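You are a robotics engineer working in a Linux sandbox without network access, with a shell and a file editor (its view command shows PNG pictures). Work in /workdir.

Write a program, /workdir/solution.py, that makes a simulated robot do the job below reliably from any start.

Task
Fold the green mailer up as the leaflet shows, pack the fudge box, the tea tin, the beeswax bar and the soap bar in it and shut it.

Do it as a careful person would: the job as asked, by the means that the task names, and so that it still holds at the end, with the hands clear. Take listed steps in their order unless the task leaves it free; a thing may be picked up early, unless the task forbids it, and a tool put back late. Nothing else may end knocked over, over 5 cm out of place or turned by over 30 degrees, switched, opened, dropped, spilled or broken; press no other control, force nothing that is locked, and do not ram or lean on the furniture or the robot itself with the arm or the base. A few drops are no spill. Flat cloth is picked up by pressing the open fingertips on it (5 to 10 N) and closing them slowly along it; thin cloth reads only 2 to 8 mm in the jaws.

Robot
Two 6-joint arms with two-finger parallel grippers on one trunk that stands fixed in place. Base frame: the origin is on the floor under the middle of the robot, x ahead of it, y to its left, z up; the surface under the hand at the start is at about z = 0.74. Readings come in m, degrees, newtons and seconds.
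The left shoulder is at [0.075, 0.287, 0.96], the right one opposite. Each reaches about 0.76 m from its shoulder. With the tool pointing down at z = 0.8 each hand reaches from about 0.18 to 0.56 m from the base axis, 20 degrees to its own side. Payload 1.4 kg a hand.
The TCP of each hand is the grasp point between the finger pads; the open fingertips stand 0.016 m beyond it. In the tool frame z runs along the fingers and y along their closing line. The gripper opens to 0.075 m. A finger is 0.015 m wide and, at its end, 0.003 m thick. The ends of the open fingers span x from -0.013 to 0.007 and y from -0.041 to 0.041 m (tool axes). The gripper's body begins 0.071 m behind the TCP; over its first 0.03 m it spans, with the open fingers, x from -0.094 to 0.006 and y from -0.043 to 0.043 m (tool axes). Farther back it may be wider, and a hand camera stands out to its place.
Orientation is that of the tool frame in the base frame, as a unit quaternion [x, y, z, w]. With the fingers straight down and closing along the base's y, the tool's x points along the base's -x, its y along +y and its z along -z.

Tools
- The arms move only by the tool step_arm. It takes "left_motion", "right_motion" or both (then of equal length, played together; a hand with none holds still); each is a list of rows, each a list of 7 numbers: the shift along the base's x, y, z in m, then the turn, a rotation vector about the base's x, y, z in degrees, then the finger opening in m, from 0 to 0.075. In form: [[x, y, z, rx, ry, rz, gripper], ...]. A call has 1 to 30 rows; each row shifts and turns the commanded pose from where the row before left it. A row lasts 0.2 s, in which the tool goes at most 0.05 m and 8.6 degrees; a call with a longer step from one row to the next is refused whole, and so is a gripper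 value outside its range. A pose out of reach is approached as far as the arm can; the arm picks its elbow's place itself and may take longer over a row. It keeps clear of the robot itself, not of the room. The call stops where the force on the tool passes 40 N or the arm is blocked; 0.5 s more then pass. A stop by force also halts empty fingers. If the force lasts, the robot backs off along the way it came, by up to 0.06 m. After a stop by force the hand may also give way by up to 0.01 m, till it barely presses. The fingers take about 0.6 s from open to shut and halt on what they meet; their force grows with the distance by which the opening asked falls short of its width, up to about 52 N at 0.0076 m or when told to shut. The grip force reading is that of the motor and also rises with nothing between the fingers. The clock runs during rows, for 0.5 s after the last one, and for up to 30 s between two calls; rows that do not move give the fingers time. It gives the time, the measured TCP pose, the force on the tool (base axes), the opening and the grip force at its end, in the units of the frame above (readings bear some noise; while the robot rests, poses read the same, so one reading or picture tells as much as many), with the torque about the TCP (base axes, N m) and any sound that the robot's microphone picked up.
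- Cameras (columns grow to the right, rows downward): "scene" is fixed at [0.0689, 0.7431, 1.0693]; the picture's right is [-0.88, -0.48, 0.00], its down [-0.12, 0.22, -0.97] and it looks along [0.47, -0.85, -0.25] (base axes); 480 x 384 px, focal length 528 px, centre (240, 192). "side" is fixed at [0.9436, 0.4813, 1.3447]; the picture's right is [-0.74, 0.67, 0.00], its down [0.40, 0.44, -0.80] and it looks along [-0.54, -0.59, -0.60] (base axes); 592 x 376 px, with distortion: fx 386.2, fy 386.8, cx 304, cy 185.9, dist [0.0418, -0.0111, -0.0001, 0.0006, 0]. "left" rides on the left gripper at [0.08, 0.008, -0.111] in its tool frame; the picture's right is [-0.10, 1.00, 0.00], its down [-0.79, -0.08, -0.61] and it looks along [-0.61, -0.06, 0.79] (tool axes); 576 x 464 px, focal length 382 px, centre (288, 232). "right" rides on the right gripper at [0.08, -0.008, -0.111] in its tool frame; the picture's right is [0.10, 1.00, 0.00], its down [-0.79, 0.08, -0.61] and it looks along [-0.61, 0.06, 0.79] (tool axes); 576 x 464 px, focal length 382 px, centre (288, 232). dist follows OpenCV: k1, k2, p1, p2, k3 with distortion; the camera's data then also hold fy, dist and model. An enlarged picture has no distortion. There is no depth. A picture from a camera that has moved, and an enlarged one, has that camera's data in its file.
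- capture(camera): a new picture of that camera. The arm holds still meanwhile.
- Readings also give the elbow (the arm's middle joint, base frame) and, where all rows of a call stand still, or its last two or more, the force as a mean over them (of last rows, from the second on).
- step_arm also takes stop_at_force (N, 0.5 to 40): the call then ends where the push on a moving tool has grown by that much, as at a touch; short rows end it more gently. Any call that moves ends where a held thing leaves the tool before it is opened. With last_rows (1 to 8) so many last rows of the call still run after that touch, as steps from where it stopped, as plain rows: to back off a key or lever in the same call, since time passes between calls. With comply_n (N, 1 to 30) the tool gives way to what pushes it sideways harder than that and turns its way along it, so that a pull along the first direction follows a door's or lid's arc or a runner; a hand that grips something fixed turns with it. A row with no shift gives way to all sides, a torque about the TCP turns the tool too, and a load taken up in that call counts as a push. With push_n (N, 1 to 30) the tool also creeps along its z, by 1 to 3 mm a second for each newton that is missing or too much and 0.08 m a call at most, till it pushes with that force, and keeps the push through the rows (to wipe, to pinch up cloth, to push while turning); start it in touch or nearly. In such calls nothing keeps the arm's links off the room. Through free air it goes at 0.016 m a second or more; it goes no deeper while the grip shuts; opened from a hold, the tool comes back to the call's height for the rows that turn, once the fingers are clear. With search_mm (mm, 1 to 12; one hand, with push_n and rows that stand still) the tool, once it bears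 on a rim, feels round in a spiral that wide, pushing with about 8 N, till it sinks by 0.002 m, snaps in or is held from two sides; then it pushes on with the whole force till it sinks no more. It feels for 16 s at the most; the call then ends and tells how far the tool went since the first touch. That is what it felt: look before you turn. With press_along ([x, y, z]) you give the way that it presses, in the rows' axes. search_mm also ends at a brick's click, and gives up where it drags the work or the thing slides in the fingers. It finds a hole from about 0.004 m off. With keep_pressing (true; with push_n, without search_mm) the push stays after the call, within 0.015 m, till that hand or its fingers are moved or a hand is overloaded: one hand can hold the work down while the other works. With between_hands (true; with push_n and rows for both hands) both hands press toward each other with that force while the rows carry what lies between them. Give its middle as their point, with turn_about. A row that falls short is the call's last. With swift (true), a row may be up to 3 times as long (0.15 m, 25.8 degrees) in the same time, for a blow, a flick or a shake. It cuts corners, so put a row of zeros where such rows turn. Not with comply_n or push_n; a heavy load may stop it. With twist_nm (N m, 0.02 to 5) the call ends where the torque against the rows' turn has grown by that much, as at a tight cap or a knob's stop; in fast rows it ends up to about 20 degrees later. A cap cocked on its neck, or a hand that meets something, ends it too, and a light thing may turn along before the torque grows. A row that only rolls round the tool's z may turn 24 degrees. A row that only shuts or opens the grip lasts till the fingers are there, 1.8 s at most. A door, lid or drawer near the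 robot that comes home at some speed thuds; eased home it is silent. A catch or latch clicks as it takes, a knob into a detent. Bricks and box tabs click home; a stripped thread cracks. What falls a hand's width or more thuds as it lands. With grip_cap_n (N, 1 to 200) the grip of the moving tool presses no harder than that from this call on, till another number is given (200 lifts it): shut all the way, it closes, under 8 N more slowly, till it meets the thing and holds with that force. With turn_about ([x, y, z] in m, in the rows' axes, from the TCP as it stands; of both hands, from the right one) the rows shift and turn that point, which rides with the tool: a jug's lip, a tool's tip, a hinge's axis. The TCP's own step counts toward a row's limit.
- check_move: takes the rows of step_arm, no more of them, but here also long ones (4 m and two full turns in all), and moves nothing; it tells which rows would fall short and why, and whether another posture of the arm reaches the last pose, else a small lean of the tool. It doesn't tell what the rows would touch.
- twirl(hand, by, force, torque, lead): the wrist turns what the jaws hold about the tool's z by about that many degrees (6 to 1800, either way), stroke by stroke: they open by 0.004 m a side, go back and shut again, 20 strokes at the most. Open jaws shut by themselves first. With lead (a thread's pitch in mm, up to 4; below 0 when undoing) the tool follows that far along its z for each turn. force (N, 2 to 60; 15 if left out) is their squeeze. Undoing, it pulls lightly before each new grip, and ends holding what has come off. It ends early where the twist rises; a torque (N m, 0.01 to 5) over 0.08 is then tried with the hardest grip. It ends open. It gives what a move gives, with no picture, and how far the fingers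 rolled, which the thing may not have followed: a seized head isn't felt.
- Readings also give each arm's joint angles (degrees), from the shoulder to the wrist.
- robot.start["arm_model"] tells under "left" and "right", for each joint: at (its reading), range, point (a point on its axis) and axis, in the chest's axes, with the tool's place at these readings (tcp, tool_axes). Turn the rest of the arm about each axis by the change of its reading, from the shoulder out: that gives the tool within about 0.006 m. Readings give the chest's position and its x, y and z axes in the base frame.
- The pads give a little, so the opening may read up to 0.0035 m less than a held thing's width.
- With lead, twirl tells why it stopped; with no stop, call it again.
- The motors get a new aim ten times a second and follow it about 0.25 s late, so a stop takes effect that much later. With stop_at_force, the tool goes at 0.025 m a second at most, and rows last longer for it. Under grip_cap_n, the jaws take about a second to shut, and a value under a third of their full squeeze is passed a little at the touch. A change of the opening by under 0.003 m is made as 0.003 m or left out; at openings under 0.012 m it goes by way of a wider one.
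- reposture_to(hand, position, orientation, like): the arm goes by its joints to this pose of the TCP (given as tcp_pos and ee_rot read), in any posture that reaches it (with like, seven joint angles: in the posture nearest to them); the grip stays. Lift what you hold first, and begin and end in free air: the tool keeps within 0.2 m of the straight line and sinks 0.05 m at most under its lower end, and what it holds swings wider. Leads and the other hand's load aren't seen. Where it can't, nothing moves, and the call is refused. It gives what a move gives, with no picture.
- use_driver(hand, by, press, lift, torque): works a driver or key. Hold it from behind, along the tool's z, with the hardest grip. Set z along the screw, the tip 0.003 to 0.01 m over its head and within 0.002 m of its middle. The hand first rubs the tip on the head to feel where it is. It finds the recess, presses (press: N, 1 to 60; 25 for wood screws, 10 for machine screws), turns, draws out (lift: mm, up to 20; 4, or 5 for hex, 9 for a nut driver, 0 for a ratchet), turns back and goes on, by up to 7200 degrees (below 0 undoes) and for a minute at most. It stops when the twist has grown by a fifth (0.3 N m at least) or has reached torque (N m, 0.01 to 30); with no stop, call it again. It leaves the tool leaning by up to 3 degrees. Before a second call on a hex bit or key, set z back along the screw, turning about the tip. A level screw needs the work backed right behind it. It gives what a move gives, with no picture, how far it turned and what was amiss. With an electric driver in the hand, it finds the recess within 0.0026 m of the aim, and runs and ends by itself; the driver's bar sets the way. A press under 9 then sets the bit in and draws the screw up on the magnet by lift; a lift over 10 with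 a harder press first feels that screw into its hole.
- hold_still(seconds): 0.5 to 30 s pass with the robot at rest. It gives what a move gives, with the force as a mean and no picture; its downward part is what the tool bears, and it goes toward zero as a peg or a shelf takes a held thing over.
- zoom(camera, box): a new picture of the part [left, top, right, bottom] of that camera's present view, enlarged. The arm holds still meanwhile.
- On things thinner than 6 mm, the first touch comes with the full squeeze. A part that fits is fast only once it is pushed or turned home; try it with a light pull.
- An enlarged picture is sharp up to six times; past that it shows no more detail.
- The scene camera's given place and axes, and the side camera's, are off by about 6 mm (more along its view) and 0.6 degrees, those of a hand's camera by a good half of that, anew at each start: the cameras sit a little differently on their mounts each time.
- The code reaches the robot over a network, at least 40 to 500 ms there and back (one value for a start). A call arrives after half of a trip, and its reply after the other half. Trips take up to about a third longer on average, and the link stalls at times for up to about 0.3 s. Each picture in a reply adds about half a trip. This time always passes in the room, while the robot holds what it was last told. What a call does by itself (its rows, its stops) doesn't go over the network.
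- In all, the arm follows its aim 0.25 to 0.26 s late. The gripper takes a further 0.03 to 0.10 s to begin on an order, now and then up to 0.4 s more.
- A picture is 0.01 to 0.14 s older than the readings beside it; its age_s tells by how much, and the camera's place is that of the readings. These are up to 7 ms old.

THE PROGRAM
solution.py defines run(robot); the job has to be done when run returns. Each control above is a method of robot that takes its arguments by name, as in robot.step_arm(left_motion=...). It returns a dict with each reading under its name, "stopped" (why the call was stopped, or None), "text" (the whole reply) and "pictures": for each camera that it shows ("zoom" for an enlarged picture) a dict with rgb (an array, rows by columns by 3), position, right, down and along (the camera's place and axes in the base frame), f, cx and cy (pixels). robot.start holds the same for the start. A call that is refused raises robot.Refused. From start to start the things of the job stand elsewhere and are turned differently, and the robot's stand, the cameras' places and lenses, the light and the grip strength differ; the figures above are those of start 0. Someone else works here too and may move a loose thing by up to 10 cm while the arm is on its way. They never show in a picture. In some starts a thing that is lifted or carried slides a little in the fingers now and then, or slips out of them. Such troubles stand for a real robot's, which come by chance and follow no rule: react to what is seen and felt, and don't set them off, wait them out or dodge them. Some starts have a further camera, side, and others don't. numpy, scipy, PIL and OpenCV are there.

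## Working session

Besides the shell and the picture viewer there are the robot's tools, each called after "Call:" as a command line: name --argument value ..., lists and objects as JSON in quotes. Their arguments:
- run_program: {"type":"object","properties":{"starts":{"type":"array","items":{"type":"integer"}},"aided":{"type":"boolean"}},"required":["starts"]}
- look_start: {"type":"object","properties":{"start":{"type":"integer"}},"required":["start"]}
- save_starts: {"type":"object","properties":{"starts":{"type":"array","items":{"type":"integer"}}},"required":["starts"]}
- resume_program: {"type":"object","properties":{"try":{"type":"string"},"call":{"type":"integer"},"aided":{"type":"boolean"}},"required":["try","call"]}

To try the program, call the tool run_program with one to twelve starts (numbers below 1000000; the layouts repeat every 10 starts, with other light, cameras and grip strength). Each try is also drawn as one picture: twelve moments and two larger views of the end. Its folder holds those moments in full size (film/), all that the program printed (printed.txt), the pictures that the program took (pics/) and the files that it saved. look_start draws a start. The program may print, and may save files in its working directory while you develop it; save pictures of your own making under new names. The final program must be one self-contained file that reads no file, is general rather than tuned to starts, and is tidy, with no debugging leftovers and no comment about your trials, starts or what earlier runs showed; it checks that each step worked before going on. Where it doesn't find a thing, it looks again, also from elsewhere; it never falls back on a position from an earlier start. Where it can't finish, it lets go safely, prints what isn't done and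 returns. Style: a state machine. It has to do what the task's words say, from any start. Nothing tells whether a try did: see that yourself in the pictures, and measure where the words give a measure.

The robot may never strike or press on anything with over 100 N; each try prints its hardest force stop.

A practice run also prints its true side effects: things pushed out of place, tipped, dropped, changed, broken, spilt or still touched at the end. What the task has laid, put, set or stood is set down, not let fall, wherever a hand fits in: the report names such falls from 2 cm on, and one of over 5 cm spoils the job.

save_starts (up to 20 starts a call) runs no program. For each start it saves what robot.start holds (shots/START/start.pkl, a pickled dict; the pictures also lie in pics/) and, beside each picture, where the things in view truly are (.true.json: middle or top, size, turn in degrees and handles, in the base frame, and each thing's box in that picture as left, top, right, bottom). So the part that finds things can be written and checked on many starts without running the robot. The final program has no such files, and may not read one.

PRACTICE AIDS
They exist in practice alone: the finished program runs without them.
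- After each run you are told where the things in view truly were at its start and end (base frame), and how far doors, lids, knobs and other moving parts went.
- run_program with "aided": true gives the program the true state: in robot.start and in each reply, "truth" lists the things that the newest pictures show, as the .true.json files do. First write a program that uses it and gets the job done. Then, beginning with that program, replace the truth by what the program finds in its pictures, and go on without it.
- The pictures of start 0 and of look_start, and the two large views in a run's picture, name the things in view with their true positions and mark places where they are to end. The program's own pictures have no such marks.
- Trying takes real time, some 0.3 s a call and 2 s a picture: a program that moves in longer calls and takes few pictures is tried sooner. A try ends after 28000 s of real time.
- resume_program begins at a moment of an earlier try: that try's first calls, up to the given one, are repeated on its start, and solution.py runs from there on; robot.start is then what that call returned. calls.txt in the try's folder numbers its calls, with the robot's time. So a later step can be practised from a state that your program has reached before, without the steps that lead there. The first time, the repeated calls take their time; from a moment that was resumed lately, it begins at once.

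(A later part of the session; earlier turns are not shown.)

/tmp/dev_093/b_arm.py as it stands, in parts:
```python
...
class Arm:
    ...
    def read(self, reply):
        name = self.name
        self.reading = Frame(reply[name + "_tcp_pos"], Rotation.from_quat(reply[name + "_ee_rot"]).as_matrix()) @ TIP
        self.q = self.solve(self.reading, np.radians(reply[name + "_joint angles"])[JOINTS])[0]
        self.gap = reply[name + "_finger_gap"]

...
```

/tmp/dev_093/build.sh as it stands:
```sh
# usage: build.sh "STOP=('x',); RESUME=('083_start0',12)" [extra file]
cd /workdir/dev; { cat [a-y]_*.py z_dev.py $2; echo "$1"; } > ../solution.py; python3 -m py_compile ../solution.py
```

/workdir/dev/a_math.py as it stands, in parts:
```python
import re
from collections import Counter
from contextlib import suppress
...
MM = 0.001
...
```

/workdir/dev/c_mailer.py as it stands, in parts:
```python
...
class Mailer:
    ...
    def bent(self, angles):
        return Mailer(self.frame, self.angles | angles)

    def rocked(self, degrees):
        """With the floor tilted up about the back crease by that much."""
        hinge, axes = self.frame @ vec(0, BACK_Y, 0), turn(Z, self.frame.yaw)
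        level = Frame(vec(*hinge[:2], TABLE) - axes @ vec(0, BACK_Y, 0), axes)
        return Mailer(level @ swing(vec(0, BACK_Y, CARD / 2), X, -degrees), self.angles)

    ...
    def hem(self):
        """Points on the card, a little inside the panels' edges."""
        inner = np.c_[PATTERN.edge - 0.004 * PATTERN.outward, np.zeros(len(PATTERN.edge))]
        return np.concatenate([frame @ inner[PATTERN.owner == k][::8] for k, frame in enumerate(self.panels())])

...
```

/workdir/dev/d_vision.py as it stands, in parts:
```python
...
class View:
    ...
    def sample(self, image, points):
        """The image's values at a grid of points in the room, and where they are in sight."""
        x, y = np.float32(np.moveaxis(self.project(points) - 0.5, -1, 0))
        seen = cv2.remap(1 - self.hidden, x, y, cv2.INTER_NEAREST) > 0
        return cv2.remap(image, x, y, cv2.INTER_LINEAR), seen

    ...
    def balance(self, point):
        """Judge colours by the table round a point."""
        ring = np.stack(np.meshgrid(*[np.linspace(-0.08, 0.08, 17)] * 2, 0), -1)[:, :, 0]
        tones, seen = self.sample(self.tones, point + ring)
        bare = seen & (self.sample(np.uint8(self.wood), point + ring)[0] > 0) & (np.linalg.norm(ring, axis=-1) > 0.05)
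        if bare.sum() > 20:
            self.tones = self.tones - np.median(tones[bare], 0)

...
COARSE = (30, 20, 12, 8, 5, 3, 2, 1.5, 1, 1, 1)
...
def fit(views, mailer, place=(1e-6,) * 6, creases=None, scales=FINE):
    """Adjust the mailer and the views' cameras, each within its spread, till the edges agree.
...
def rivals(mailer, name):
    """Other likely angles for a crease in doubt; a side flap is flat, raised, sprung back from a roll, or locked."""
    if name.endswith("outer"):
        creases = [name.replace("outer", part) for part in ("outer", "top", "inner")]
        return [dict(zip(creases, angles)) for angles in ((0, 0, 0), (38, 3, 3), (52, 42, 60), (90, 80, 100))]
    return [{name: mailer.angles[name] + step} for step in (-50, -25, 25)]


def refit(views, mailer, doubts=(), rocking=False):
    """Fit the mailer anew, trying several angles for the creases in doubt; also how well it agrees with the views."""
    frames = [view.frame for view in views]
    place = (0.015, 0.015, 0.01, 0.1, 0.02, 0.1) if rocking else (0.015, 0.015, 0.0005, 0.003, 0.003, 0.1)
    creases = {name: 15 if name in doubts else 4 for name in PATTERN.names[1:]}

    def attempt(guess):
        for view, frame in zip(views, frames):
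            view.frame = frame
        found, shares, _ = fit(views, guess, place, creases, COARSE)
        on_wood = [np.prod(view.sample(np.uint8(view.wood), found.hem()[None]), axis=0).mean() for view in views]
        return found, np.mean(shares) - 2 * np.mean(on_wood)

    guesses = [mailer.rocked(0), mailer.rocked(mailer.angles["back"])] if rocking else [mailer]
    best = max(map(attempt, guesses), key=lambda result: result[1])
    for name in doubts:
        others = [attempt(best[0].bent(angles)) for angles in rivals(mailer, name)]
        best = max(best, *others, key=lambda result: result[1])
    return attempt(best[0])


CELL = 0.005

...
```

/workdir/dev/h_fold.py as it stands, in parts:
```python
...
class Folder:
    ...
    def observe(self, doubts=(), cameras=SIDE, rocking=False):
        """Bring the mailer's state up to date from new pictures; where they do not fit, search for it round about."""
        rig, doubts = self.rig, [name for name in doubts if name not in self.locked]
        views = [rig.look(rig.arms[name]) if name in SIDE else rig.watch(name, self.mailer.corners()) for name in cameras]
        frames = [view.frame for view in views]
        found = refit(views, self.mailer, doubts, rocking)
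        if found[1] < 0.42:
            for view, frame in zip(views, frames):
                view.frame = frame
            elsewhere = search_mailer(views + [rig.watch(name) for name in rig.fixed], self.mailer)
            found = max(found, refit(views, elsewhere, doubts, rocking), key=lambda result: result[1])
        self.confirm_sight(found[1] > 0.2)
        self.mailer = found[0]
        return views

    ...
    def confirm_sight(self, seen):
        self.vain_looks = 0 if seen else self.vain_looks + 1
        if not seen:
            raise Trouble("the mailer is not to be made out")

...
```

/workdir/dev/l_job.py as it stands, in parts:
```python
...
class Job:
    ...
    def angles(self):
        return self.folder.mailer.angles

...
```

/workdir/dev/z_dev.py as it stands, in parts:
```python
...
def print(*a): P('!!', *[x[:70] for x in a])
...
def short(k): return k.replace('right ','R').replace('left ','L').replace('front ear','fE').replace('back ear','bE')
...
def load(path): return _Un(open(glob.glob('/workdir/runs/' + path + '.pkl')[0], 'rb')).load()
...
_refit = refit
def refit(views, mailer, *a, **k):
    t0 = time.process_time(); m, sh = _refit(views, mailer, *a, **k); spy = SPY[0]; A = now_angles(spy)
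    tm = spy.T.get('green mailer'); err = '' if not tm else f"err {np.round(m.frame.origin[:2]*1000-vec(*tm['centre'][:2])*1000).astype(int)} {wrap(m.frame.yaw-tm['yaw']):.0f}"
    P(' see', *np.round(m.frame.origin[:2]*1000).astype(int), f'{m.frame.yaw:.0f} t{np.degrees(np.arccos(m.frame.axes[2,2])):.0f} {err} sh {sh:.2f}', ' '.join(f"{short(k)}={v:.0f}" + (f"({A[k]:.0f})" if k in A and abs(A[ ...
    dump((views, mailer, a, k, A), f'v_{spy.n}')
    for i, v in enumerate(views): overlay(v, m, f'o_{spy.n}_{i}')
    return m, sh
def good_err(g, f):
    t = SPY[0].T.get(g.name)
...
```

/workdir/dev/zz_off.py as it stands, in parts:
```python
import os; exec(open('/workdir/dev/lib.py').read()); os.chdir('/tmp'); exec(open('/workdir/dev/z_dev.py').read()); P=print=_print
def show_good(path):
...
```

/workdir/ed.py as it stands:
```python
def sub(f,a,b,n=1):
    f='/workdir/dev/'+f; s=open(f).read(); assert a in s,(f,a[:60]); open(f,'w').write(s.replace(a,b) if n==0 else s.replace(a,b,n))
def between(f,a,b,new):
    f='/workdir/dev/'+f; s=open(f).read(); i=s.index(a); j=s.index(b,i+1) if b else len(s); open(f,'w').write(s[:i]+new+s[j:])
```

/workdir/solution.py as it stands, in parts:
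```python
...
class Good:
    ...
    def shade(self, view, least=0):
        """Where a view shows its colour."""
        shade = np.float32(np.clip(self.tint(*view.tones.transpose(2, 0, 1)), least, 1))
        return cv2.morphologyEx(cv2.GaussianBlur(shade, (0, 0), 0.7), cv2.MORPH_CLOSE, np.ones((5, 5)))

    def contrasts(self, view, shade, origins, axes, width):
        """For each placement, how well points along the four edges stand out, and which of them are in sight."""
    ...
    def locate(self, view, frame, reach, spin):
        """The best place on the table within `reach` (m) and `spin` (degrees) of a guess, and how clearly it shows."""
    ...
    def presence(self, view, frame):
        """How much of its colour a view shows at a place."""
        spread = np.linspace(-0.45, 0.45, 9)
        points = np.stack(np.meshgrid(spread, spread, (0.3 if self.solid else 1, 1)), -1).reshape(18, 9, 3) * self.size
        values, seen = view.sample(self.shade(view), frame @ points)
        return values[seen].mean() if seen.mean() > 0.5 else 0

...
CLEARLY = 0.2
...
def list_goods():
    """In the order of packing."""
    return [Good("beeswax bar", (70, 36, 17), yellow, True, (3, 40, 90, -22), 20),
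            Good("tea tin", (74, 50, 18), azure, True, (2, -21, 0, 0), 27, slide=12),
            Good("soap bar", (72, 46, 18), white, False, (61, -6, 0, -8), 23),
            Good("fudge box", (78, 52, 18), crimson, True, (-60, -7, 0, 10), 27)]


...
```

```bash
cd /workdir; python3 - <<'E'
from ed import *
between('d_vision.py','    def attempt(guess):','CELL = 0.005','''    def attempt(guess):
        """The fit's merit, which suffers where the views show wood in place of card, then the fit and its share."""
        for view, frame in zip(views, frames):
            view.frame = frame
        found, shares, _ = fit(views, guess, place, creases, COARSE)
        on_wood = [np.prod(view.sample(np.uint8(view.wood), found.hem()[None]), axis=0).mean() for view in views]
        return Sighting(np.mean(shares) - 2 * np.mean(on_wood), np.mean(shares), found)

    guesses = [mailer.rocked(0), mailer.rocked(mailer.angles["back"])] if rocking else [mailer]
    best = best_of(*map(attempt, guesses))
    for name in doubts:
        best = best_of(best, *[attempt(best.mailer.bent(angles)) for angles in rivals(mailer, name)])
    return attempt(best.mailer)


''')
sub('d_vision.py','''        """The fit's merit, which suffers where the views show wood in place of card, then the fit and its share."""\n''','')
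sub('d_vision.py','def refit(views, mailer, doubts=(), rocking=False):\n    """Fit the mailer anew, trying several angles for the creases in doubt; also how well it agrees with the views."""','''# A fit with the share of edges that it explains; its merit is less where the views show wood in place of card.
Sighting = namedtuple("Sighting", "merit share mailer")


def best_of(*sightings):
    return max(sightings, key=lambda sighting: sighting.merit)


def refit(views, mailer, doubts=(), rocking=False):
    """Fit the mailer anew, trying several angles for the creases in doubt."""''')
sub('h_fold.py','if found[1] < 0.42:','if found.share < 0.42:')
sub('h_fold.py','found = max(found, refit(views, elsewhere, doubts, rocking), key=lambda result: result[1])','found = best_of(found, refit(views, elsewhere, doubts, rocking))')
sub('h_fold.py','self.confirm_sight(found[1] > 0.2)\n        self.mailer = found[0]','self.confirm_sight(found.share > 0.2)\n        self.mailer = found.mailer')
sub('z_dev.py','m, sh = _refit(views, mailer, *a, **k); spy','res = _refit(views, mailer, *a, **k); _, sh, m = res; spy')
sub('z_dev.py','    return m, sh\n','    return res\n')
E
grep -n "import" dev/a_math.py; grep -n "refit" dev/*.py | grep -v z_dev
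sed -i 's/from collections import Counter/from collections import Counter, namedtuple/' dev/a_math.py
cat > /tmp/b.py <<'E'
exec(open('/workdir/dev/zz_off.py').read())
for f in sorted(glob.glob('/workdir/runs/093_start31/v_[56]*.pkl')):
    vs,m,a,k,A=load(f[14:-4]); me,sh,m2=_refit(vs,m,*a,**k); print(f[-7:-4],f'{sh:.2f}/{me:.2f}',a,{short(k):(round(v),round(A.get(k,-1))) for k,v in m2.angles.items() if k.split()[-1] in('tuck','wing','lid')})
for p in ('094_start42/g_50','094_start42/g_76','093_start32/g_323','090_start4/g_426','093_start33/g_49'):
    v,fr,reach,spin,free,name=load(p); g=[g for g in list_goods() if g.name==name][0]; v.balance(fr.origin); f,c=g.locate(v,fr,reach,spin)
    (contrast,), (seen,) = g.contrasts(v, g.shade(v,v.glare), f.origin[None], f.axes[None], 6 * MM); print(p,name,round(c,2),g.presence(v,f),np.round(np.median(contrast,1)*100))
E
python3 /tmp/b.py; cat dev/k_pack.py
```

```text
1:import re
2:from collections import Counter
3:from contextlib import suppress
4:from functools import cached_property, partial
5:from itertools import product
7:import cv2
8:import numpy as np
9:from scipy.spatial import cKDTree
10:from scipy.spatial.transform import Rotation
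dev/d_vision.py:165:def refit(views, mailer, doubts=(), rocking=False):
dev/h_fold.py:80:        found = refit(views, self.mailer, doubts, rocking)
dev/h_fold.py:85:            found = best_of(found, refit(views, elsewhere, doubts, rocking))
519 0.54/0.34 ((), False) {'lid': (1, -1), 'tuck': (0, -1), 'Lwing': (-2, 0), 'Rwing': (4, -1)}
540 0.58/0.29 ((), False) {'lid': (1, -1), 'tuck': (0, -1), 'Lwing': (0, 0), 'Rwing': (2, -1)}
560 0.59/0.11 (('tuck',), False) {'lid': (2, -1), 'tuck': (50, -1), 'Lwing': (-2, 0), 'Rwing': (0, -1)}
583 0.53/0.15 (('tuck',), False) {'lid': (0, -1), 'tuck': (83, -1), 'Lwing': (-1, 1), 'Rwing': (0, -1)}
599 0.55/0.17 (('left wing', 'right wing'), False) {'lid': (-1, -1), 'tuck': (84, -1), 'Lwing': (44, 46), 'Rwing': (45, 47)}
614 0.58/0.25 (('left wing', 'right wing'), False) {'lid': (-2, -1), 'tuck': (84, -1), 'Lwing': (87, 89), 'Rwing': (87, 88)}
637 0.28/-0.03 (('lid',), False) {'lid': (93, -1), 'tuck': (90, -1), 'Lwing': (87, 89), 'Rwing': (87, 89)}
639 0.26/-0.04 (('lid',), False) {'lid': (92, -1), 'tuck': (90, -1), 'Lwing': (87, 89), 'Rwing': (87, 89)}
094_start42/g_50 beeswax bar 0.1 0.3439032 [ 10.  87. 100.   0.]
094_start42/g_76 beeswax bar 0.16 0.37052172 [ 16.  90. 100.   0.]
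093_start32/g_323 beeswax bar 0.26 0.33308044 [ 26.  84. 100.   0.]
090_start4/g_426 beeswax bar 0 0.98215294 [ 95.   0. 100.   0.]
093_start33/g_49 beeswax bar 0.0 0.0 [0. 0. 0. 0.]


# ---------------------------------------------------------------- handling the goods

GOODS_GRIP = 10
GRIP_DEPTH = 0.009
# Where the left hand looks over the table from: x, y, heading and lean.
SCAN = [(0.31, 0.2, 0, 10), (0.42, 0.33, 0, 14), (0.33, 0.42, 65, 0), (0.31, 0.36, 0, -12), (0.33, 0.27, -70, 6)]


def touching(frame):
    """The frame of slanted shut fingertips whose lowest corner is level with `frame`."""
    return frame.shifted(np.abs(frame.axes[2, :2]) @ (0.006, 0.003) * Z)


class Packer:
    """The hands' work on the goods."""

    def __init__(self, rig):
        self.rig, self.goods, self.scans = rig, list_goods(), 0
        self.bare = self.holding = None
        self.hand = 1

    def scan(self, goods):
        """Look over the whole table, each time from a little elsewhere, for goods and for bare places."""
        rig, arms, views = self.rig, self.rig.arms.values(), []
        shift, self.scans = (0, 1, -1)[self.scans % 3], self.scans + 1
        for x, y, heading, lean in SCAN:
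            rig.travel({arm: Stop(Frame((x, arm.side * (y + 0.02 * shift), HIGH), aim(arm.side * (heading + 15 * shift), lean)), SHUT)
                        for arm in arms}, rest=3)
            views += [rig.look(arm) for arm in arms]
        self.bare = bare_table(views)
        for good in sorted(goods, key=lambda good: not good.solid):
            good.frame = good.sight(views, self.goods)
        for good in self.goods:
            if good.frame and not good.packed:
                self.bare |= self.distances(good.frame) < np.linalg.norm(good.size) / 2 + 0.012

    @staticmethod
    def distances(frame):
        return np.linalg.norm((table_grid(CELL) - frame.origin)[..., :2], axis=-1)

    def room(self, good):
        """For each cell of the table's grid, how far it is from anything but the table and this good."""
        free = self.bare.copy()
        for other in self.goods:
            if other is not good and other.frame:
                free &= self.distances(other.frame) > 0.045
        return cv2.distanceTransform(np.uint8(free), cv2.DIST_L2, 5) * CELL

    def arm_for(self, good):
        return self.rig.left if good.frame.origin[1] > 0 else self.rig.right

    def grips(self, good, leans, banks=(0,)):
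        """The grips that the arm can take, the best first: the good's frame (of its two ways round), lean and bank."""
        arm, options = self.arm_for(good), []
        for frame, lean, bank in product((good.frame, good.frame @ Frame(axes=turn(Z, 180))), leans, banks):
            tip = frame @ good.hold(lean, bank)
            comfort = min(arm.comfort(tip), arm.comfort(tip.shifted(0.05 * Z)), 8)
            if comfort > 3:
                options.append((0.03 * abs(lean - 15) + 0.3 * abs(bank) - comfort, (frame, lean, bank)))
        return [grip for _, grip in sorted(options, key=lambda option: option[0])]

    def can_pack(self, good):
        return bool(self.grips(good, [good.lean]))

    def is_parked(self, good):
        """Whether it lies clear of the folding, and so that it can be taken for packing."""
        return abs(good.frame.origin[1]) > 0.375 and self.can_pack(good)

    def parking_place(self, good, lean):
        """A free place at the side where a good that is held at `lean` can be put; None if there is none."""
        arm, grid, room = self.arm_for(good), table_grid(CELL)[::3, ::3], self.room(good)[::3, ::3]
        ahead, aside = grid[..., 0], grid[..., 1] * arm.side
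        merit = np.minimum(room, 0.075) - 0.15 * np.hypot(ahead - 0.36, 2 * (aside - 0.44))
        usable = (room > 0.045) & (aside > 0.385) & (aside < 0.53) & (ahead > 0.335) & (ahead < 0.6)
        for point, heading in product(grid[usable][np.argsort(-merit[usable])], (0, 20, -20)):
            frame = Frame(vec(*point[:2], TABLE), turn(Z, azimuth(point - arm.points[0]) + arm.side * heading))
            if arm.comfort(frame @ good.hold(lean)) > 5 and arm.comfort(frame @ good.hold(good.lean)) > 8:
                return frame
        return None

    def look_again(self, arm, good):
        """Find a good in the picture of a hand that is over it; tells whether it lies about where it was."""
        view, before = self.rig.look(arm), good.frame
        view.balance(before.origin)
        frame, clarity = good.locate(view, before, 0.02, 30)
        good.frame = frame if clarity > 0.6 * CLEARLY else good.sight([view], self.goods)
        if good.frame is None:
            raise Trouble(f"the {good.name} is not where it was")
        step = good.frame.minus(before)
        return np.linalg.norm(step[:3]) < 0.015 and abs(step[5]) < 0.25

    def hover(self, arm, good, spot):
        """Bring a hand near a spot on a good and look; it rises again if the good is no longer there."""
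        near = withdrawn(spot, 0.05)
        self.rig.travel({arm: raised(near, 0.04)})
        self.rig.move({arm: near}, 0.15, rest=3)
        if self.look_again(arm, good):
            return True
        self.rig.move({arm: raised(near, 0.04)}, rest=0)
        return False

    def pick(self, good, grip):
        """Take a good off the table; tells whether that could be done from where it lies now."""
        rig, arm, opening = self.rig, self.arm_for(good), min(good.size[1] + 0.022, OPEN)
        good.frame, lean, bank = grip
        spot = Stop(good.frame @ good.hold(lean, bank), OPEN)
        if not self.hover(arm, good, spot):
            return False
        spot = Stop(good.frame @ good.hold(lean, bank), opening)
        rig.move({arm: withdrawn(spot, 0.022)}, 0.1, rest=2)
        rig.settle(arm, within=0.0015)
        rig.move({arm: spot}, 0.06, rest=2)
        if arm.tip.origin[2] > spot.frame.origin[2] + 0.005:
            raise Trouble(f"a finger has landed on the {good.name}")
        rig.move({arm: Stop(spot.frame, SHUT)}, rest=6, grip_cap_n=GOODS_GRIP)
        self.holding = good, arm, good.hold(lean).shifted((good.frame.inverse() @ arm.tip.origin) * X)
        self.check_grip()
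        rig.move({arm: raised(Stop(spot.frame), 0.03)}, 0.08)
        self.check_grip()
        return True

    def check_grip(self):
        good, arm, _ = self.holding
        if abs(arm.gap - good.size[1]) > 0.006:
            raise Trouble(f"the {good.name} is not in the fingers")

    def put(self, frame, slide=0.0):
        good, arm, hold = self.holding
        rig, spot = self.rig, Stop(frame @ hold)
        rig.move({arm: raised(spot, 0.024)}, 0.12, rest=2)
        rig.settle(arm, within=0.0015)
        self.check_grip()
        rig.move({arm: [spot, Stop(spot.frame, None, -1.5 * Z)]}, 0.06, rest=2)
        if np.any(slide):
            frame, spot = frame.shifted(slide), Stop(spot.frame.shifted(slide))
            rig.move({arm: spot}, 0.04, rest=2)
        free = Stop(spot.frame, good.size[1] + 0.007)
        rig.move({arm: free}, rest=4)
        good.frame, self.holding = frame, None
        rig.move({arm: [withdrawn(free, 0.016), raised(withdrawn(free, 0.016), 0.07)]}, 0.12, rest=0, grip_cap_n=200)

    def give_up_hold(self):
        """Set down a good that is still in the fingers; one that has left them has to be looked for."""
        if self.holding:
            good, arm, hold = self.holding
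            place, good.frame = good.frame, None
            if abs(arm.gap - good.size[1]) < 0.006:
                self.rig.move({arm: raised(Stop(arm.goal), max(TABLE + 0.1 - arm.goal.origin[2], 0))})
                self.rig.travel({arm: raised(Stop(place @ hold), 0.09)})
                self.rig.resume(arm, 0)
                self.put(place)
            self.holding = None

    def park(self, good):
        """Move a good out of the way, or else to where that can be done."""
        for grip in self.grips(good, range(-10, 45, 9), (0, -8, 8))[:8]:
            place = self.parking_place(good, grip[1])
            if place:
                if self.pick(good, grip):
                    _, arm, hold = self.holding
                    self.rig.travel({arm: raised(Stop(place @ hold), 0.035)})
                    self.put(place)
                return
        self.draw_in(good)

    def drag(self, arm, on_top, start, end, force):
        """From just above a good: press the shut fingertips on it and slide it; `on_top` gives their frame for a point."""
        pull = force * (unit((end - start) * (X + Y)) / 3 - Z)
        way = [Stop(on_top(point), SHUT, pull) for point in np.linspace(start, end, 5)]
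        self.rig.move({arm: [Stop(on_top(start), SHUT, -force * Z)] + way}, 0.06)
        last = Stop(on_top(end), SHUT)
        self.rig.move({arm: [last, raised(last, 0.01)]}, 0.1, rest=0)
        return last

    def draw_in(self, good):
        """Slide a good that cannot be gripped where it lies toward the arm's easy reach."""
        rig, arm, room, grid = self.rig, self.arm_for(good), self.room(good), table_grid(CELL)

        def on_top(point, heading):
            return touching(arm.outreach(Frame(vec(*point[:2], TABLE + good.size[2]), aim(heading))))

        heading = min(azimuth(good.frame.origin - arm.points[0]) + vec(0, 50, -50, 95, -95),
                      key=lambda heading: on_top(good.frame.origin, heading).axes[2, 2])
        if self.hover(arm, good, Stop(on_top(good.frame.origin, heading), SHUT)):
            start, reach = good.frame.origin, np.linalg.norm((grid - arm.points[0])[..., :2], axis=-1)
            merit = (np.minimum(room, 0.06) - 0.25 * self.distances(good.frame) - np.maximum(reach - 0.46, 0)
                     - np.maximum(0.36 - grid[..., 0], 0) - (self.distances(good.frame) < 0.03))
            end = vec(*grid.reshape(-1, 3)[np.argmax(merit), :2], TABLE)
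            rig.move({arm: Stop(on_top(start, heading).shifted(0.01 * Z))}, 0.1, rest=2)
            rig.settle(arm, within=0.003)
            last = self.drag(arm, partial(on_top, heading=heading), start, end, 6)
            rig.move({arm: withdrawn(last, 0.09)}, 0.1, rest=3)
            good.frame = good.frame.shifted(end - start)
            self.look_again(arm, good)

    def slot(self, mailer, good, banked=False):
        """Where a good is set down in the mailer; `banked` as it is held for that."""
        x, y, heading, bank = good.slot * vec(self.hand, 1, self.hand, self.hand * banked)
        lift = CARD + good.size[1] / 2 * np.sin(np.radians(abs(bank)))
        return mailer.rocked(0).frame @ Frame((x * MM, y * MM, lift), turn(Z, 90 + heading) @ turn(X, bank))

    def pack(self, good, mailer):
        """Carry a good over the side wall and lay it in its slot."""
        if not any(other.packed for other in self.goods):
            self.hand = -self.arm_for(good).side
        if self.pick(good, self.grips(good, [good.lean])[0]):
            rig, (_, arm, hold), slot = self.rig, self.holding, self.slot(mailer, good, banked=True)
            beside = Stop(Frame(mailer.frame @ vec(-arm.side * 0.2, -0.02, 0.04), slot.axes) @ hold)
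            rig.travel({arm: beside})
            self.check_grip()
            rig.move({arm: [raised(beside, 0.045), raised(Stop(slot @ hold), 0.08)]}, 0.12, rest=0)
            self.put(slot, good.slide * mailer.frame.axes[:, 1])
            good.packed = True

    def inspect(self, views, mailer):
        """Look into the open mailer for the goods that are not known to lie on the table."""
        plan = FloorPlan(views, mailer.frame)
        goods = [good for good in self.goods if good.frame and np.linalg.norm(good.frame.origin - mailer.frame.origin) < 0.1]
        goods += [good for good in self.goods if not good.frame]
        guesses = {good: good.frame for good in goods}
        for good in goods * 3:
            good.frame = plan.find(good, guesses[good], [other for other in goods if other is not good and other.frame])
        for good in goods:
            good.packed = good.frame is not None

    def berth(self, mailer, good):
        return self.slot(mailer, good).origin + good.slide * mailer.frame.axes[:, 1]

    def is_askew(self, good, mailer):
        """Whether a packed good lies where the lid's flaps or the next goods have to go."""
        x, y, _ = (mailer.frame.inverse() @ good.corners(good.frame)).T
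        crowding = np.linalg.norm(good.frame.origin - self.berth(mailer, good)) > 0.013 and not all(other.packed for other in self.goods)
        return np.abs(x).max() > 0.093 or y.min() < -0.053 or crowding

    def nudge(self, good, mailer):
        """Slide a packed good to where it belongs; the fingertips feel for its top."""
        rig, start = self.rig, good.frame.origin + good.size[2] * Z
        arm = rig.left if (mailer.frame.inverse() @ start)[0] < 0 else rig.right
        way, good.nudges = (self.berth(mailer, good) - good.frame.origin) * (X + Y), good.nudges + 1

        def on_top(point):
            return touching(Frame(point, turn(Z, mailer.frame.yaw) @ aim(90, 27)))

        over = Stop(on_top(mailer.frame @ vec(-arm.side * 0.06, -0.01, 0.1)), SHUT)
        rig.travel({arm: over})
        rig.move({arm: [Stop(on_top(start + height * Z)) for height in (0.06, 0.03)]}, 0.12, rest=2)
        rig.settle(arm, within=0.002)
        for height in np.arange(0.018, -0.007, -0.006):
            rig.move({arm: Stop(on_top(start + height * Z))}, 0.04, rest=2)
            short = (arm.tip.origin - arm.goal.origin)[2]
            if short > 0.004:
                break
        start = start + (height + short) * Z
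        last = self.drag(arm, on_top, start, start + way + 0.003 * unit(way), 4)
        rig.move({arm: [raised(last, 0.06), over]}, 0.15, rest=0)
```

```bash
cd /workdir; python3 - <<'E'
from ed import *
sub('k_pack.py','clarity > 0.6 * CLEARLY','clarity > 0.4 * CLEARLY')
E
cd dev; sh build.sh "TRIES=3"; head -3 ../solution.py; cat zz_dry.py | head -40
```

```text
import re
from collections import Counter, namedtuple
from contextlib import suppress
exec(open('/workdir/dev/zz_check.py').read())
import sys
class Dry:
    """Offline stand-in for Rig: prints the margins of each move."""
    def __init__(s):
        s.arms={'left':L,'right':R}; s.left,s.right=L,R; s.at={a:Folder(None).lookout(a) for a in (L,R)}; s.clicks=0; s.cards=True
        for a in (L,R): s.put(a,s.at[a])
    def other(s,a): return R if a is L else L
    def put(s,a,st):
        st=Stop(st.frame,a.grip if st.grip is None else st.grip,*st.load.reshape(2,3)); s.at[a]=st; q=joints(a,st); a.q=a.wanted=a.command=q; a.grip=a.gap=st.grip; return st
    def move(s,ways,speed=0,rest=0,depth=1,**k):
        ways={a:w if isinstance(w,list) else [w] for a,w in ways.items()}; fr=sys._getframe(depth)
        for a,w in ways.items():
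            rows=[]
            for i,st in enumerate(w):
                last=s.at[a]; m=getattr(st,'mailer',None) or s.folder.mailer
                mid=Stop(last.frame.blend(st.frame,.5),last.grip if st.grip is None else st.grip,*((last.load+st.load)/2).reshape(2,3))
                r0=check(a,mid,m,s.at[s.other(a)],quiet=True,lim=0)
                r=check(a,s.put(a,st),m,s.at[s.other(a)],quiet=True,skip=.012,lim=10); rows.append((*np.minimum(r[:4],r0[:4]),r[4]))
            print(f'{fr.f_code.co_name}:{fr.f_lineno} {a.name[0]}',*[f'{n} {min(r[j] for r in rows):.0f}@{np.argmin([r[j] for r in rows])}' for j,n in enumerate(('slack','body','table','other')) if min(r[j] for r in rows)<(15,25,20,40)[j]],
                  *([f'[{i}]'+','.join(f'{d}:{p}/{n}' for d,p,n in r[4][:3]) for i,r in enumerate(rows) if r[4]] if s.cards else []))
    def travel(s,stops,rest=0):
        for a,st in stops.items():
            g=a.grip if st.grip is None else st.grip; way=[]
            for q in np.linspace(a.wanted,joints(a,Stop(st.frame)),9)[1:]: way.append(Stop(a.chain(q)[0],g))
            s.move({a:way},depth=2)
    def settle(s,*a,**k): pass
    def check_pinch(s,*a): pass
    pinch=Rig.pinch
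    def grip(s,a,g,**k): a.grip=g
def dry(m):
    rig=Dry(); f=Closer(rig); f.mailer=m; rig.folder=f; f.observe=lambda *a,**k:1.0; return rig,f
```

Call:
run_program --starts '[46,47,48,49]' --aided true

```text
start 46: the program ran to its end; ended at 1131 s after 671 calls; force stops 4, the hardest at 43 N; side effects: gift mailer front is still touched; gift mailer left front ear is still touched; gift mailer left side is still touched; gift mailer left roll is still touched; gift mailer left inner is still touched; picture: runs/095_start46/film.png
truly, at the start (base frame, m): green mailer middle [0.464, -0.091, 0.741], turned -24.0 degrees; fudge box middle [0.485, 0.286, 0.749], turned 89.0 degrees; green mailer inside top [0.466, -0.087, 0.743], turned -24.0 degrees; tea tin middle [0.335, 0.156, 0.749], turned 124.0 degrees; beeswax bar middle [0.448, -0.435, 0.748], turned 170.0 degrees; soap bar middle [0.571, -0.41, 0.749], turned 138.0 degrees; green mailer left inner wall middle [0.273, -0.007, 0.741], turned to 0.0 degrees (shut 90.0, open 0.0); green mailer left wall top middle [0.304, -0.021, 0.741], turned to 0.0 degrees (shut 90.0, open 0.0); green mailer left back ear middle [0.38, 0.052, 0.741], turned to 0.0 degrees (shut 90.0, open 0.0); green mailer left outer wall middle [0.336, -0.035, 0.741], turned to 0.0 degrees (shut 90.0, open 0.0); green mailer left lid wing middle [0.432, 0.137, 0.741], turned to 0.0 degrees (shut 90.0, open 0.0); green mailer left front ear middle [0.302, -0.125, 0.741], turned to -0.0 degrees (shut 90.0, open 0.0); green mailer back wall middle [0.504, -0.001, 0.741], turned to -0.0 degrees (shut 90.0, open 0.0); green mailer lid middle [0.542, 0.087, 0.741], turned to 0.0 degrees (shut 90.0, open 0.0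); green mailer front wall middle [0.425, -0.18, 0.741], turned to 0.0 degrees (shut 90.0, open 0.0); green mailer tuck flap middle [0.58, 0.172, 0.741], turned to -0.0 degrees (shut 90.0, open 0.0)
truly, at the end (base frame, m): green mailer middle [0.387, -0.002, 0.741], turned -91.0 degrees; fudge box middle [0.497, 0.424, 0.749], turned -163.0 degrees; green mailer inside top [0.391, -0.002, 0.743], turned -91.0 degrees; tea tin middle [0.381, 0.425, 0.749], turned -156.0 degrees; beeswax bar middle [0.448, -0.435, 0.748], turned 170.0 degrees; soap bar middle [0.571, -0.41, 0.749], turned 138.0 degrees; green mailer left outer wall middle [0.389, 0.124, 0.768], turned to 55.6 degrees (shut 90.0, open 0.0); green mailer left wall top middle [0.39, 0.14, 0.796], turned to 70.4 degrees (shut 90.0, open 0.0); green mailer left front ear middle [0.352, 0.105, 0.772], turned to 87.3 degrees (shut 90.0, open 0.0); green mailer left inner wall middle [0.389, 0.117, 0.822], turned to 6.2 degrees (shut 90.0, open 0.0); green mailer right front ear middle [0.349, -0.106, 0.772], turned to 89.6 degrees (shut 90.0, open 0.0); green mailer left back ear middle [0.427, 0.104, 0.773], turned to 86.2 degrees (shut 90.0, open 0.0); green mailer front wall middle [0.321, -0.001, 0.773], turned to 89.7 degrees (shut 90.0, open 0.0); green mailer right inner wall middle [0.385, -0.103, 0.775], turned to 98.0 degrees (shut 90.0, open 0.0); green mailer right wall top middle [0.385, -0.107, 0.805], turned to 81.2 degrees (shut 90.0, open 0.0); green mailer right outer wall middle [0.385, -0.11, 0.773], turned to 89.6 degrees (shut 90.0, open 0.0)
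truly, parts that move: green mailer left inner wall turns from 90 (shut) to 0 (open) degrees: 0 at the start, -4.3 to 9.1 on the way, 6.2 at the end; green mailer left wall top turns from 90 (shut) to 0 (open) degrees: 0 at the start, -0.2 to 81.2 on the way, 70.4 at the end; green mailer left back ear turns from 90 (shut) to 0 (open) degrees: 0 at the start, -16.3 to 145.3 on the way, 86.2 at the end; green mailer left outer wall turns from 90 (shut) to 0 (open) degrees: 0 at the start, 0 to 90.4 on the way, 55.6 at the end; green mailer left lid wing turns from 90 (shut) to 0 (open) degrees: 0 at the start, 0 to 0.3 on the way, 0.3 at the end; green mailer left front ear turns from 90 (shut) to 0 (open) degrees: -0 at the start, -36.6 to 153.7 on the way, 87.3 at the end; green mailer back wall turns from 90 (shut) to 0 (open) degrees: -0 at the start, -0 to 92 on the way, 87.8 at the end; green mailer lid turns from 90 (shut) to 0 (open) degrees: 0 at the start, -1.1 to 0.4 on the way, -0.4 at the end

start 47: the program ran to its end; ended at 1411 s after 778 calls; force stops 2, the hardest at 55 N; side effects: none; picture: runs/095_start47/film.png
truly, at the start (base frame, m): green mailer middle [0.447, 0.058, 0.741], turned -152.0 degrees; fudge box middle [0.37, 0.423, 0.749], turned -87.0 degrees; green mailer inside top [0.449, 0.055, 0.743], turned -152.0 degrees; tea tin middle [0.438, 0.31, 0.749], turned 106.0 degrees; beeswax bar middle [0.401, -0.364, 0.748], turned -67.0 degrees; soap bar middle [0.297, -0.304, 0.749], turned -134.0 degrees; green mailer right back ear middle [0.375, -0.091, 0.741], turned to 0.0 degrees (shut 90.0, open 0.0); green mailer right inner wall middle [0.264, -0.041, 0.741], turned to 0.0 degrees (shut 90.0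, open 0.0); green mailer right wall top middle [0.294, -0.025, 0.741], turned to 0.0 degrees (shut 90.0, open 0.0); green mailer right outer wall middle [0.324, -0.008, 0.741], turned to 0.0 degrees (shut 90.0, open 0.0); green mailer right lid wing middle [0.435, -0.171, 0.741], turned to 0.0 degrees (shut 90.0, open 0.0); green mailer right front ear middle [0.283, 0.079, 0.741], turned to -0.0 degrees (shut 90.0, open 0.0); green mailer back wall middle [0.494, -0.028, 0.741], turned to -0.0 degrees (shut 90.0, open 0.0); green mailer front wall middle [0.401, 0.144, 0.741], turned to 0.0 degrees (shut 90.0, open 0.0); green mailer lid middle [0.54, -0.113, 0.741], turned to 0.0 degrees (shut 90.0, open 0.0); green mailer tuck flap middle [0.585, -0.194, 0.741], turned to -0.0 degrees (shut 90.0, open 0.0)
truly, at the end (base frame, m): green mailer middle [0.377, -0.006, 0.741], turned -94.0 degrees; fudge box middle [0.376, 0.05, 0.752], turned 178.0 degrees; green mailer inside top [0.381, -0.006, 0.743], turned -94.0 degrees; tea tin middle [0.366, -0.007, 0.752], turned 176.0 degrees; beeswax bar middle [0.422, -0.015, 0.751], turned 85.0 degrees; soap bar middle [0.372, -0.07, 0.752], turned 172.0 degrees; green mailer tuck flap middle [0.314, -0.002, 0.793], turned to 96.9 degrees (shut 90.0, open 0.0); green mailer front wall middle [0.311, -0.002, 0.773], turned to 89.3 degrees (shut 90.0, open 0.0); green mailer lid middle [0.378, -0.006, 0.813], turned to 81.3 degrees (shut 90.0, open 0.0); green mailer right lid wing middle [0.368, -0.102, 0.79], turned to 91.5 degrees (shut 90.0, open 0.0); green mailer right wall top middle [0.371, -0.111, 0.805], turned to 81.6 degrees (shut 90.0, open 0.0); green mailer right inner wall middle [0.371, -0.107, 0.774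], turned to 97.7 degrees (shut 90.0, open 0.0); green mailer right outer wall middle [0.371, -0.114, 0.773], turned to 89.6 degrees (shut 90.0, open 0.0); green mailer right back ear middle [0.407, -0.113, 0.771], turned to 89.6 degrees (shut 90.0, open 0.0); green mailer left front ear middle [0.347, 0.101, 0.772], turned to 89.6 degrees (shut 90.0, open 0.0); green mailer left lid wing middle [0.38, 0.09, 0.79], turned to 91.5 degrees (shut 90.0, open 0.0)
truly, parts that move: green mailer right back ear turns from 90 (shut) to 0 (open) degrees: 0 at the start, -16.9 to 148.2 on the way, 89.6 at the end; green mailer right inner wall turns from 90 (shut) to 0 (open) degrees: 0 at the start, 0 to 110.1 on the way, 97.7 at the end; green mailer right wall top turns from 90 (shut) to 0 (open) degrees: 0 at the start, 0 to 97.9 on the way, 81.6 at the end; green mailer right outer wall turns from 90 (shut) to 0 (open) degrees: 0 at the start, 0 to 90.5 on the way, 89.6 at the end; green mailer right lid wing turns from 90 (shut) to 0 (open) degrees: 0 at the start, -4.5 to 168.1 on the way, 91.5 at the end; green mailer right front ear turns from 90 (shut) to 0 (open) degrees: -0 at the start, -35.6 to 152.2 on the way, 89.6 at the end; green mailer back wall turns from 90 (shut) to 0 (open) degrees: -0 at the start, -0 to 92 on the way, 91.1 at the end; green mailer front wall turns from 90 (shut) to 0 (open) degrees: 0 at the start, 0 to 132.8 on the way, 89.3 at the end

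start 48: the program ran to its end; ended at 543 s after 327 calls; force stops 1, the hardest at 56 N; side effects: none; picture: runs/095_start48/film.png
truly, at the start (base frame, m): green mailer middle [0.404, 0.123, 0.741], turned -105.0 degrees; fudge box middle [0.298, 0.369, 0.749], turned 55.0 degrees; green mailer inside top [0.407, 0.122, 0.743], turned -105.0 degrees; tea tin middle [0.566, 0.425, 0.749], turned 149.0 degrees; beeswax bar middle [0.502, -0.201, 0.748], turned -163.0 degrees; soap bar middle [0.307, -0.232, 0.749], turned 124.0 degrees; green mailer right front ear middle [0.274, 0.019, 0.741], turned to -0.0 degrees (shut 90.0, open 0.0); green mailer right inner wall middle [0.348, -0.078, 0.741], turned to 0.0 degrees (shut 90.0, open 0.0); green mailer right wall top middle [0.357, -0.045, 0.741], turned to 0.0 degrees (shut 90.0, open 0.0); green mailer right outer wall middle [0.366, -0.011, 0.741], turned to 0.0 degrees (shut 90.0, open 0.0); green mailer left front ear middle [0.346, 0.279, 0.741], turned to -0.0 degrees (shut 90.0, open 0.0); green mailer front wall middle [0.309, 0.15, 0.741], turned to 0.0 degrees (shut 90.0, open 0.0); green mailer right back ear middle [0.461, -0.032, 0.741], turned to 0.0 degrees (shut 90.0, open 0.0); green mailer left outer wall middle [0.441, 0.258, 0.741], turned to 0.0 degrees (shut 90.0, open 0.0); green mailer left wall top middle [0.45, 0.292, 0.741], turned to 0.0 degrees (shut 90.0, open 0.0); green mailer left inner wall middle [0.459, 0.325, 0.741], turned to 0.0 degrees (shut 90.0, open 0.0)
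truly, at the end (base frame, m): green mailer middle [0.277, -0.059, 0.741], turned -70.0 degrees; fudge box middle [0.298, 0.369, 0.749], turned 55.0 degrees; green mailer inside top [0.281, -0.057, 0.743], turned -70.0 degrees; tea tin middle [0.566, 0.425, 0.749], turned 149.0 degrees; beeswax bar middle [0.491, -0.443, 0.748], turned 162.0 degrees; soap bar middle [0.365, -0.439, 0.749], turned 156.0 degrees; green mailer right front ear middle [0.276, -0.177, 0.776], turned to 79.8 degrees (shut 90.0, open 0.0); green mailer front wall middle [0.211, -0.083, 0.772], turned to 81.4 degrees (shut 90.0, open 0.0); green mailer right outer wall middle [0.322, -0.18, 0.765], turned to 49.0 degrees (shut 90.0, open 0.0); green mailer right wall top middle [0.329, -0.201, 0.792], turned to 12.6 degrees (shut 90.0, open 0.0); green mailer right inner wall middle [0.335, -0.216, 0.823], turned to 1.1 degrees (shut 90.0, open 0.0); green mailer right back ear middle [0.366, -0.146, 0.781], turned to 76.0 degrees (shut 90.0, open 0.0); green mailer back wall middle [0.353, -0.031, 0.77], turned to 64.2 degrees (shut 90.0, open 0.0); green mailer left front ear middle [0.2, 0.031, 0.776], turned to 77.5 degrees (shut 90.0, open 0.0); green mailer right lid wing middle [0.436, -0.129, 0.857], turned to -1.4 degrees (shut 90.0, open 0.0); green mailer left lid wing middle [0.353, 0.097, 0.858], turned to 0.1 degrees (shut 90.0, open 0.0)
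truly, parts that move: green mailer right front ear turns from 90 (shut) to 0 (open) degrees: -0 at the start, -35.5 to 153.2 on the way, 79.8 at the end; green mailer right inner wall turns from 90 (shut) to 0 (open) degrees: 0 at the start, 0 to 7.1 on the way, 1.1 at the end; green mailer right wall top turns from 90 (shut) to 0 (open) degrees: 0 at the start, 0 to 29.2 on the way, 12.6 at the end; green mailer right outer wall turns from 90 (shut) to 0 (open) degrees: 0 at the start, 0 to 90.4 on the way, 49 at the end; green mailer left front ear turns from 90 (shut) to 0 (open) degrees: -0 at the start, -35.5 to 152.4 on the way, 77.5 at the end; green mailer front wall turns from 90 (shut) to 0 (open) degrees: 0 at the start, 0 to 151.9 on the way, 81.4 at the end; green mailer right back ear turns from 90 (shut) to 0 (open) degrees: 0 at the start, -17.2 to 146.6 on the way, 76 at the end; green mailer left outer wall turns from 90 (shut) to 0 (open) degrees: 0 at the start, 0 to 1.5 on the way, 0 at the end

start 49: the program ran to its end; ended at 1046 s after 606 calls; force stops 1, the hardest at 46 N; side effects: none; picture: runs/095_start49/film.png
truly, at the start (base frame, m): green mailer middle [0.428, 0.058, 0.741], turned 146.0 degrees; fudge box middle [0.338, 0.342, 0.749], turned -99.0 degrees; green mailer inside top [0.426, 0.054, 0.743], turned 146.0 degrees; tea tin middle [0.544, 0.437, 0.749], turned 77.0 degrees; beeswax bar middle [0.429, -0.282, 0.748], turned -104.0 degrees; soap bar middle [0.54, -0.233, 0.749], turned 55.0 degrees; green mailer right front ear middle [0.37, 0.213, 0.741], turned to -0.0 degrees (shut 90.0, open 0.0); green mailer right wall top middle [0.283, 0.155, 0.741], turned to 0.0 degrees (shut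 90.0, open 0.0); green mailer right inner wall middle [0.255, 0.174, 0.741], turned to 0.0 degrees (shut 90.0, open 0.0); green mailer right outer wall middle [0.312, 0.136, 0.741], turned to 0.0 degrees (shut 90.0, open 0.0); green mailer front wall middle [0.483, 0.139, 0.741], turned to 0.0 degrees (shut 90.0, open 0.0); green mailer right back ear middle [0.262, 0.053, 0.741], turned to 0.0 degrees (shut 90.0, open 0.0); green mailer back wall middle [0.374, -0.024, 0.741], turned to -0.0 degrees (shut 90.0, open 0.0); green mailer tuck flap middle [0.268, -0.181, 0.741], turned to -0.0 degrees (shut 90.0, open 0.0); green mailer left lid wing middle [0.419, -0.172, 0.741], turned to 0.0 degrees (shut 90.0, open 0.0); green mailer right lid wing middle [0.219, -0.038, 0.741], turned to 0.0 degrees (shut 90.0, open 0.0)
truly, at the end (base frame, m): green mailer middle [0.391, 0.005, 0.741], turned -88.0 degrees; fudge box middle [0.37, 0.43, 0.749], turned -156.0 degrees; green mailer inside top [0.395, 0.005, 0.743], turned -88.0 degrees; tea tin middle [0.544, 0.437, 0.749], turned 77.0 degrees; beeswax bar middle [0.364, -0.433, 0.748], turned 156.0 degrees; soap bar middle [0.485, -0.434, 0.749], turned -18.0 degrees; green mailer right inner wall middle [0.399, -0.178, 0.79], turned to 1.1 degrees (shut 90.0, open 0.0); green mailer left lid wing middle [0.485, 0.13, 0.867], turned to 0.1 degrees (shut 90.0, open 0.0); green mailer right lid wing middle [0.496, -0.111, 0.867], turned to -1.1 degrees (shut 90.0, open 0.0); green mailer left inner wall middle [0.383, 0.214, 0.742], turned to -0.0 degrees (shut 90.0, open 0.0); green mailer right wall top middle [0.398, -0.166, 0.757], turned to 57.5 degrees (shut 90.0, open 0.0); green mailer left front ear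 middle [0.343, 0.112, 0.777], turned to 81.8 degrees (shut 90.0, open 0.0); green mailer right front ear middle [0.349, -0.117, 0.777], turned to 59.4 degrees (shut 90.0, open 0.0); green mailer left wall top middle [0.384, 0.18, 0.742], turned to -0.0 degrees (shut 90.0, open 0.0); green mailer left back ear middle [0.432, 0.119, 0.778], turned to 76.5 degrees (shut 90.0, open 0.0); green mailer left outer wall middle [0.385, 0.145, 0.742], turned to 0.2 degrees (shut 90.0, open 0.0)
truly, parts that move: green mailer right front ear turns from 90 (shut) to 0 (open) degrees: -0 at the start, -35.7 to 156.4 on the way, 59.4 at the end; green mailer right wall top turns from 90 (shut) to 0 (open) degrees: 0 at the start, 0 to 108.4 on the way, 57.5 at the end; green mailer right inner wall turns from 90 (shut) to 0 (open) degrees: 0 at the start, -2.8 to 8.4 on the way, 1.1 at the end; green mailer right outer wall turns from 90 (shut) to 0 (open) degrees: 0 at the start, -0.1 to 90.6 on the way, 11.4 at the end; green mailer front wall turns from 90 (shut) to 0 (open) degrees: 0 at the start, 0 to 131.5 on the way, 83.8 at the end; green mailer right back ear turns from 90 (shut) to 0 (open) degrees: 0 at the start, -16.3 to 143.8 on the way, 72.2 at the end; green mailer back wall turns from 90 (shut) to 0 (open) degrees: -0 at the start, -0 to 92 on the way, 90.9 at the end; green mailer tuck flap turns from 90 (shut) to 0 (open) degrees: -0 at the start, -0.1 to -0 on the way, 0 at the end
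```

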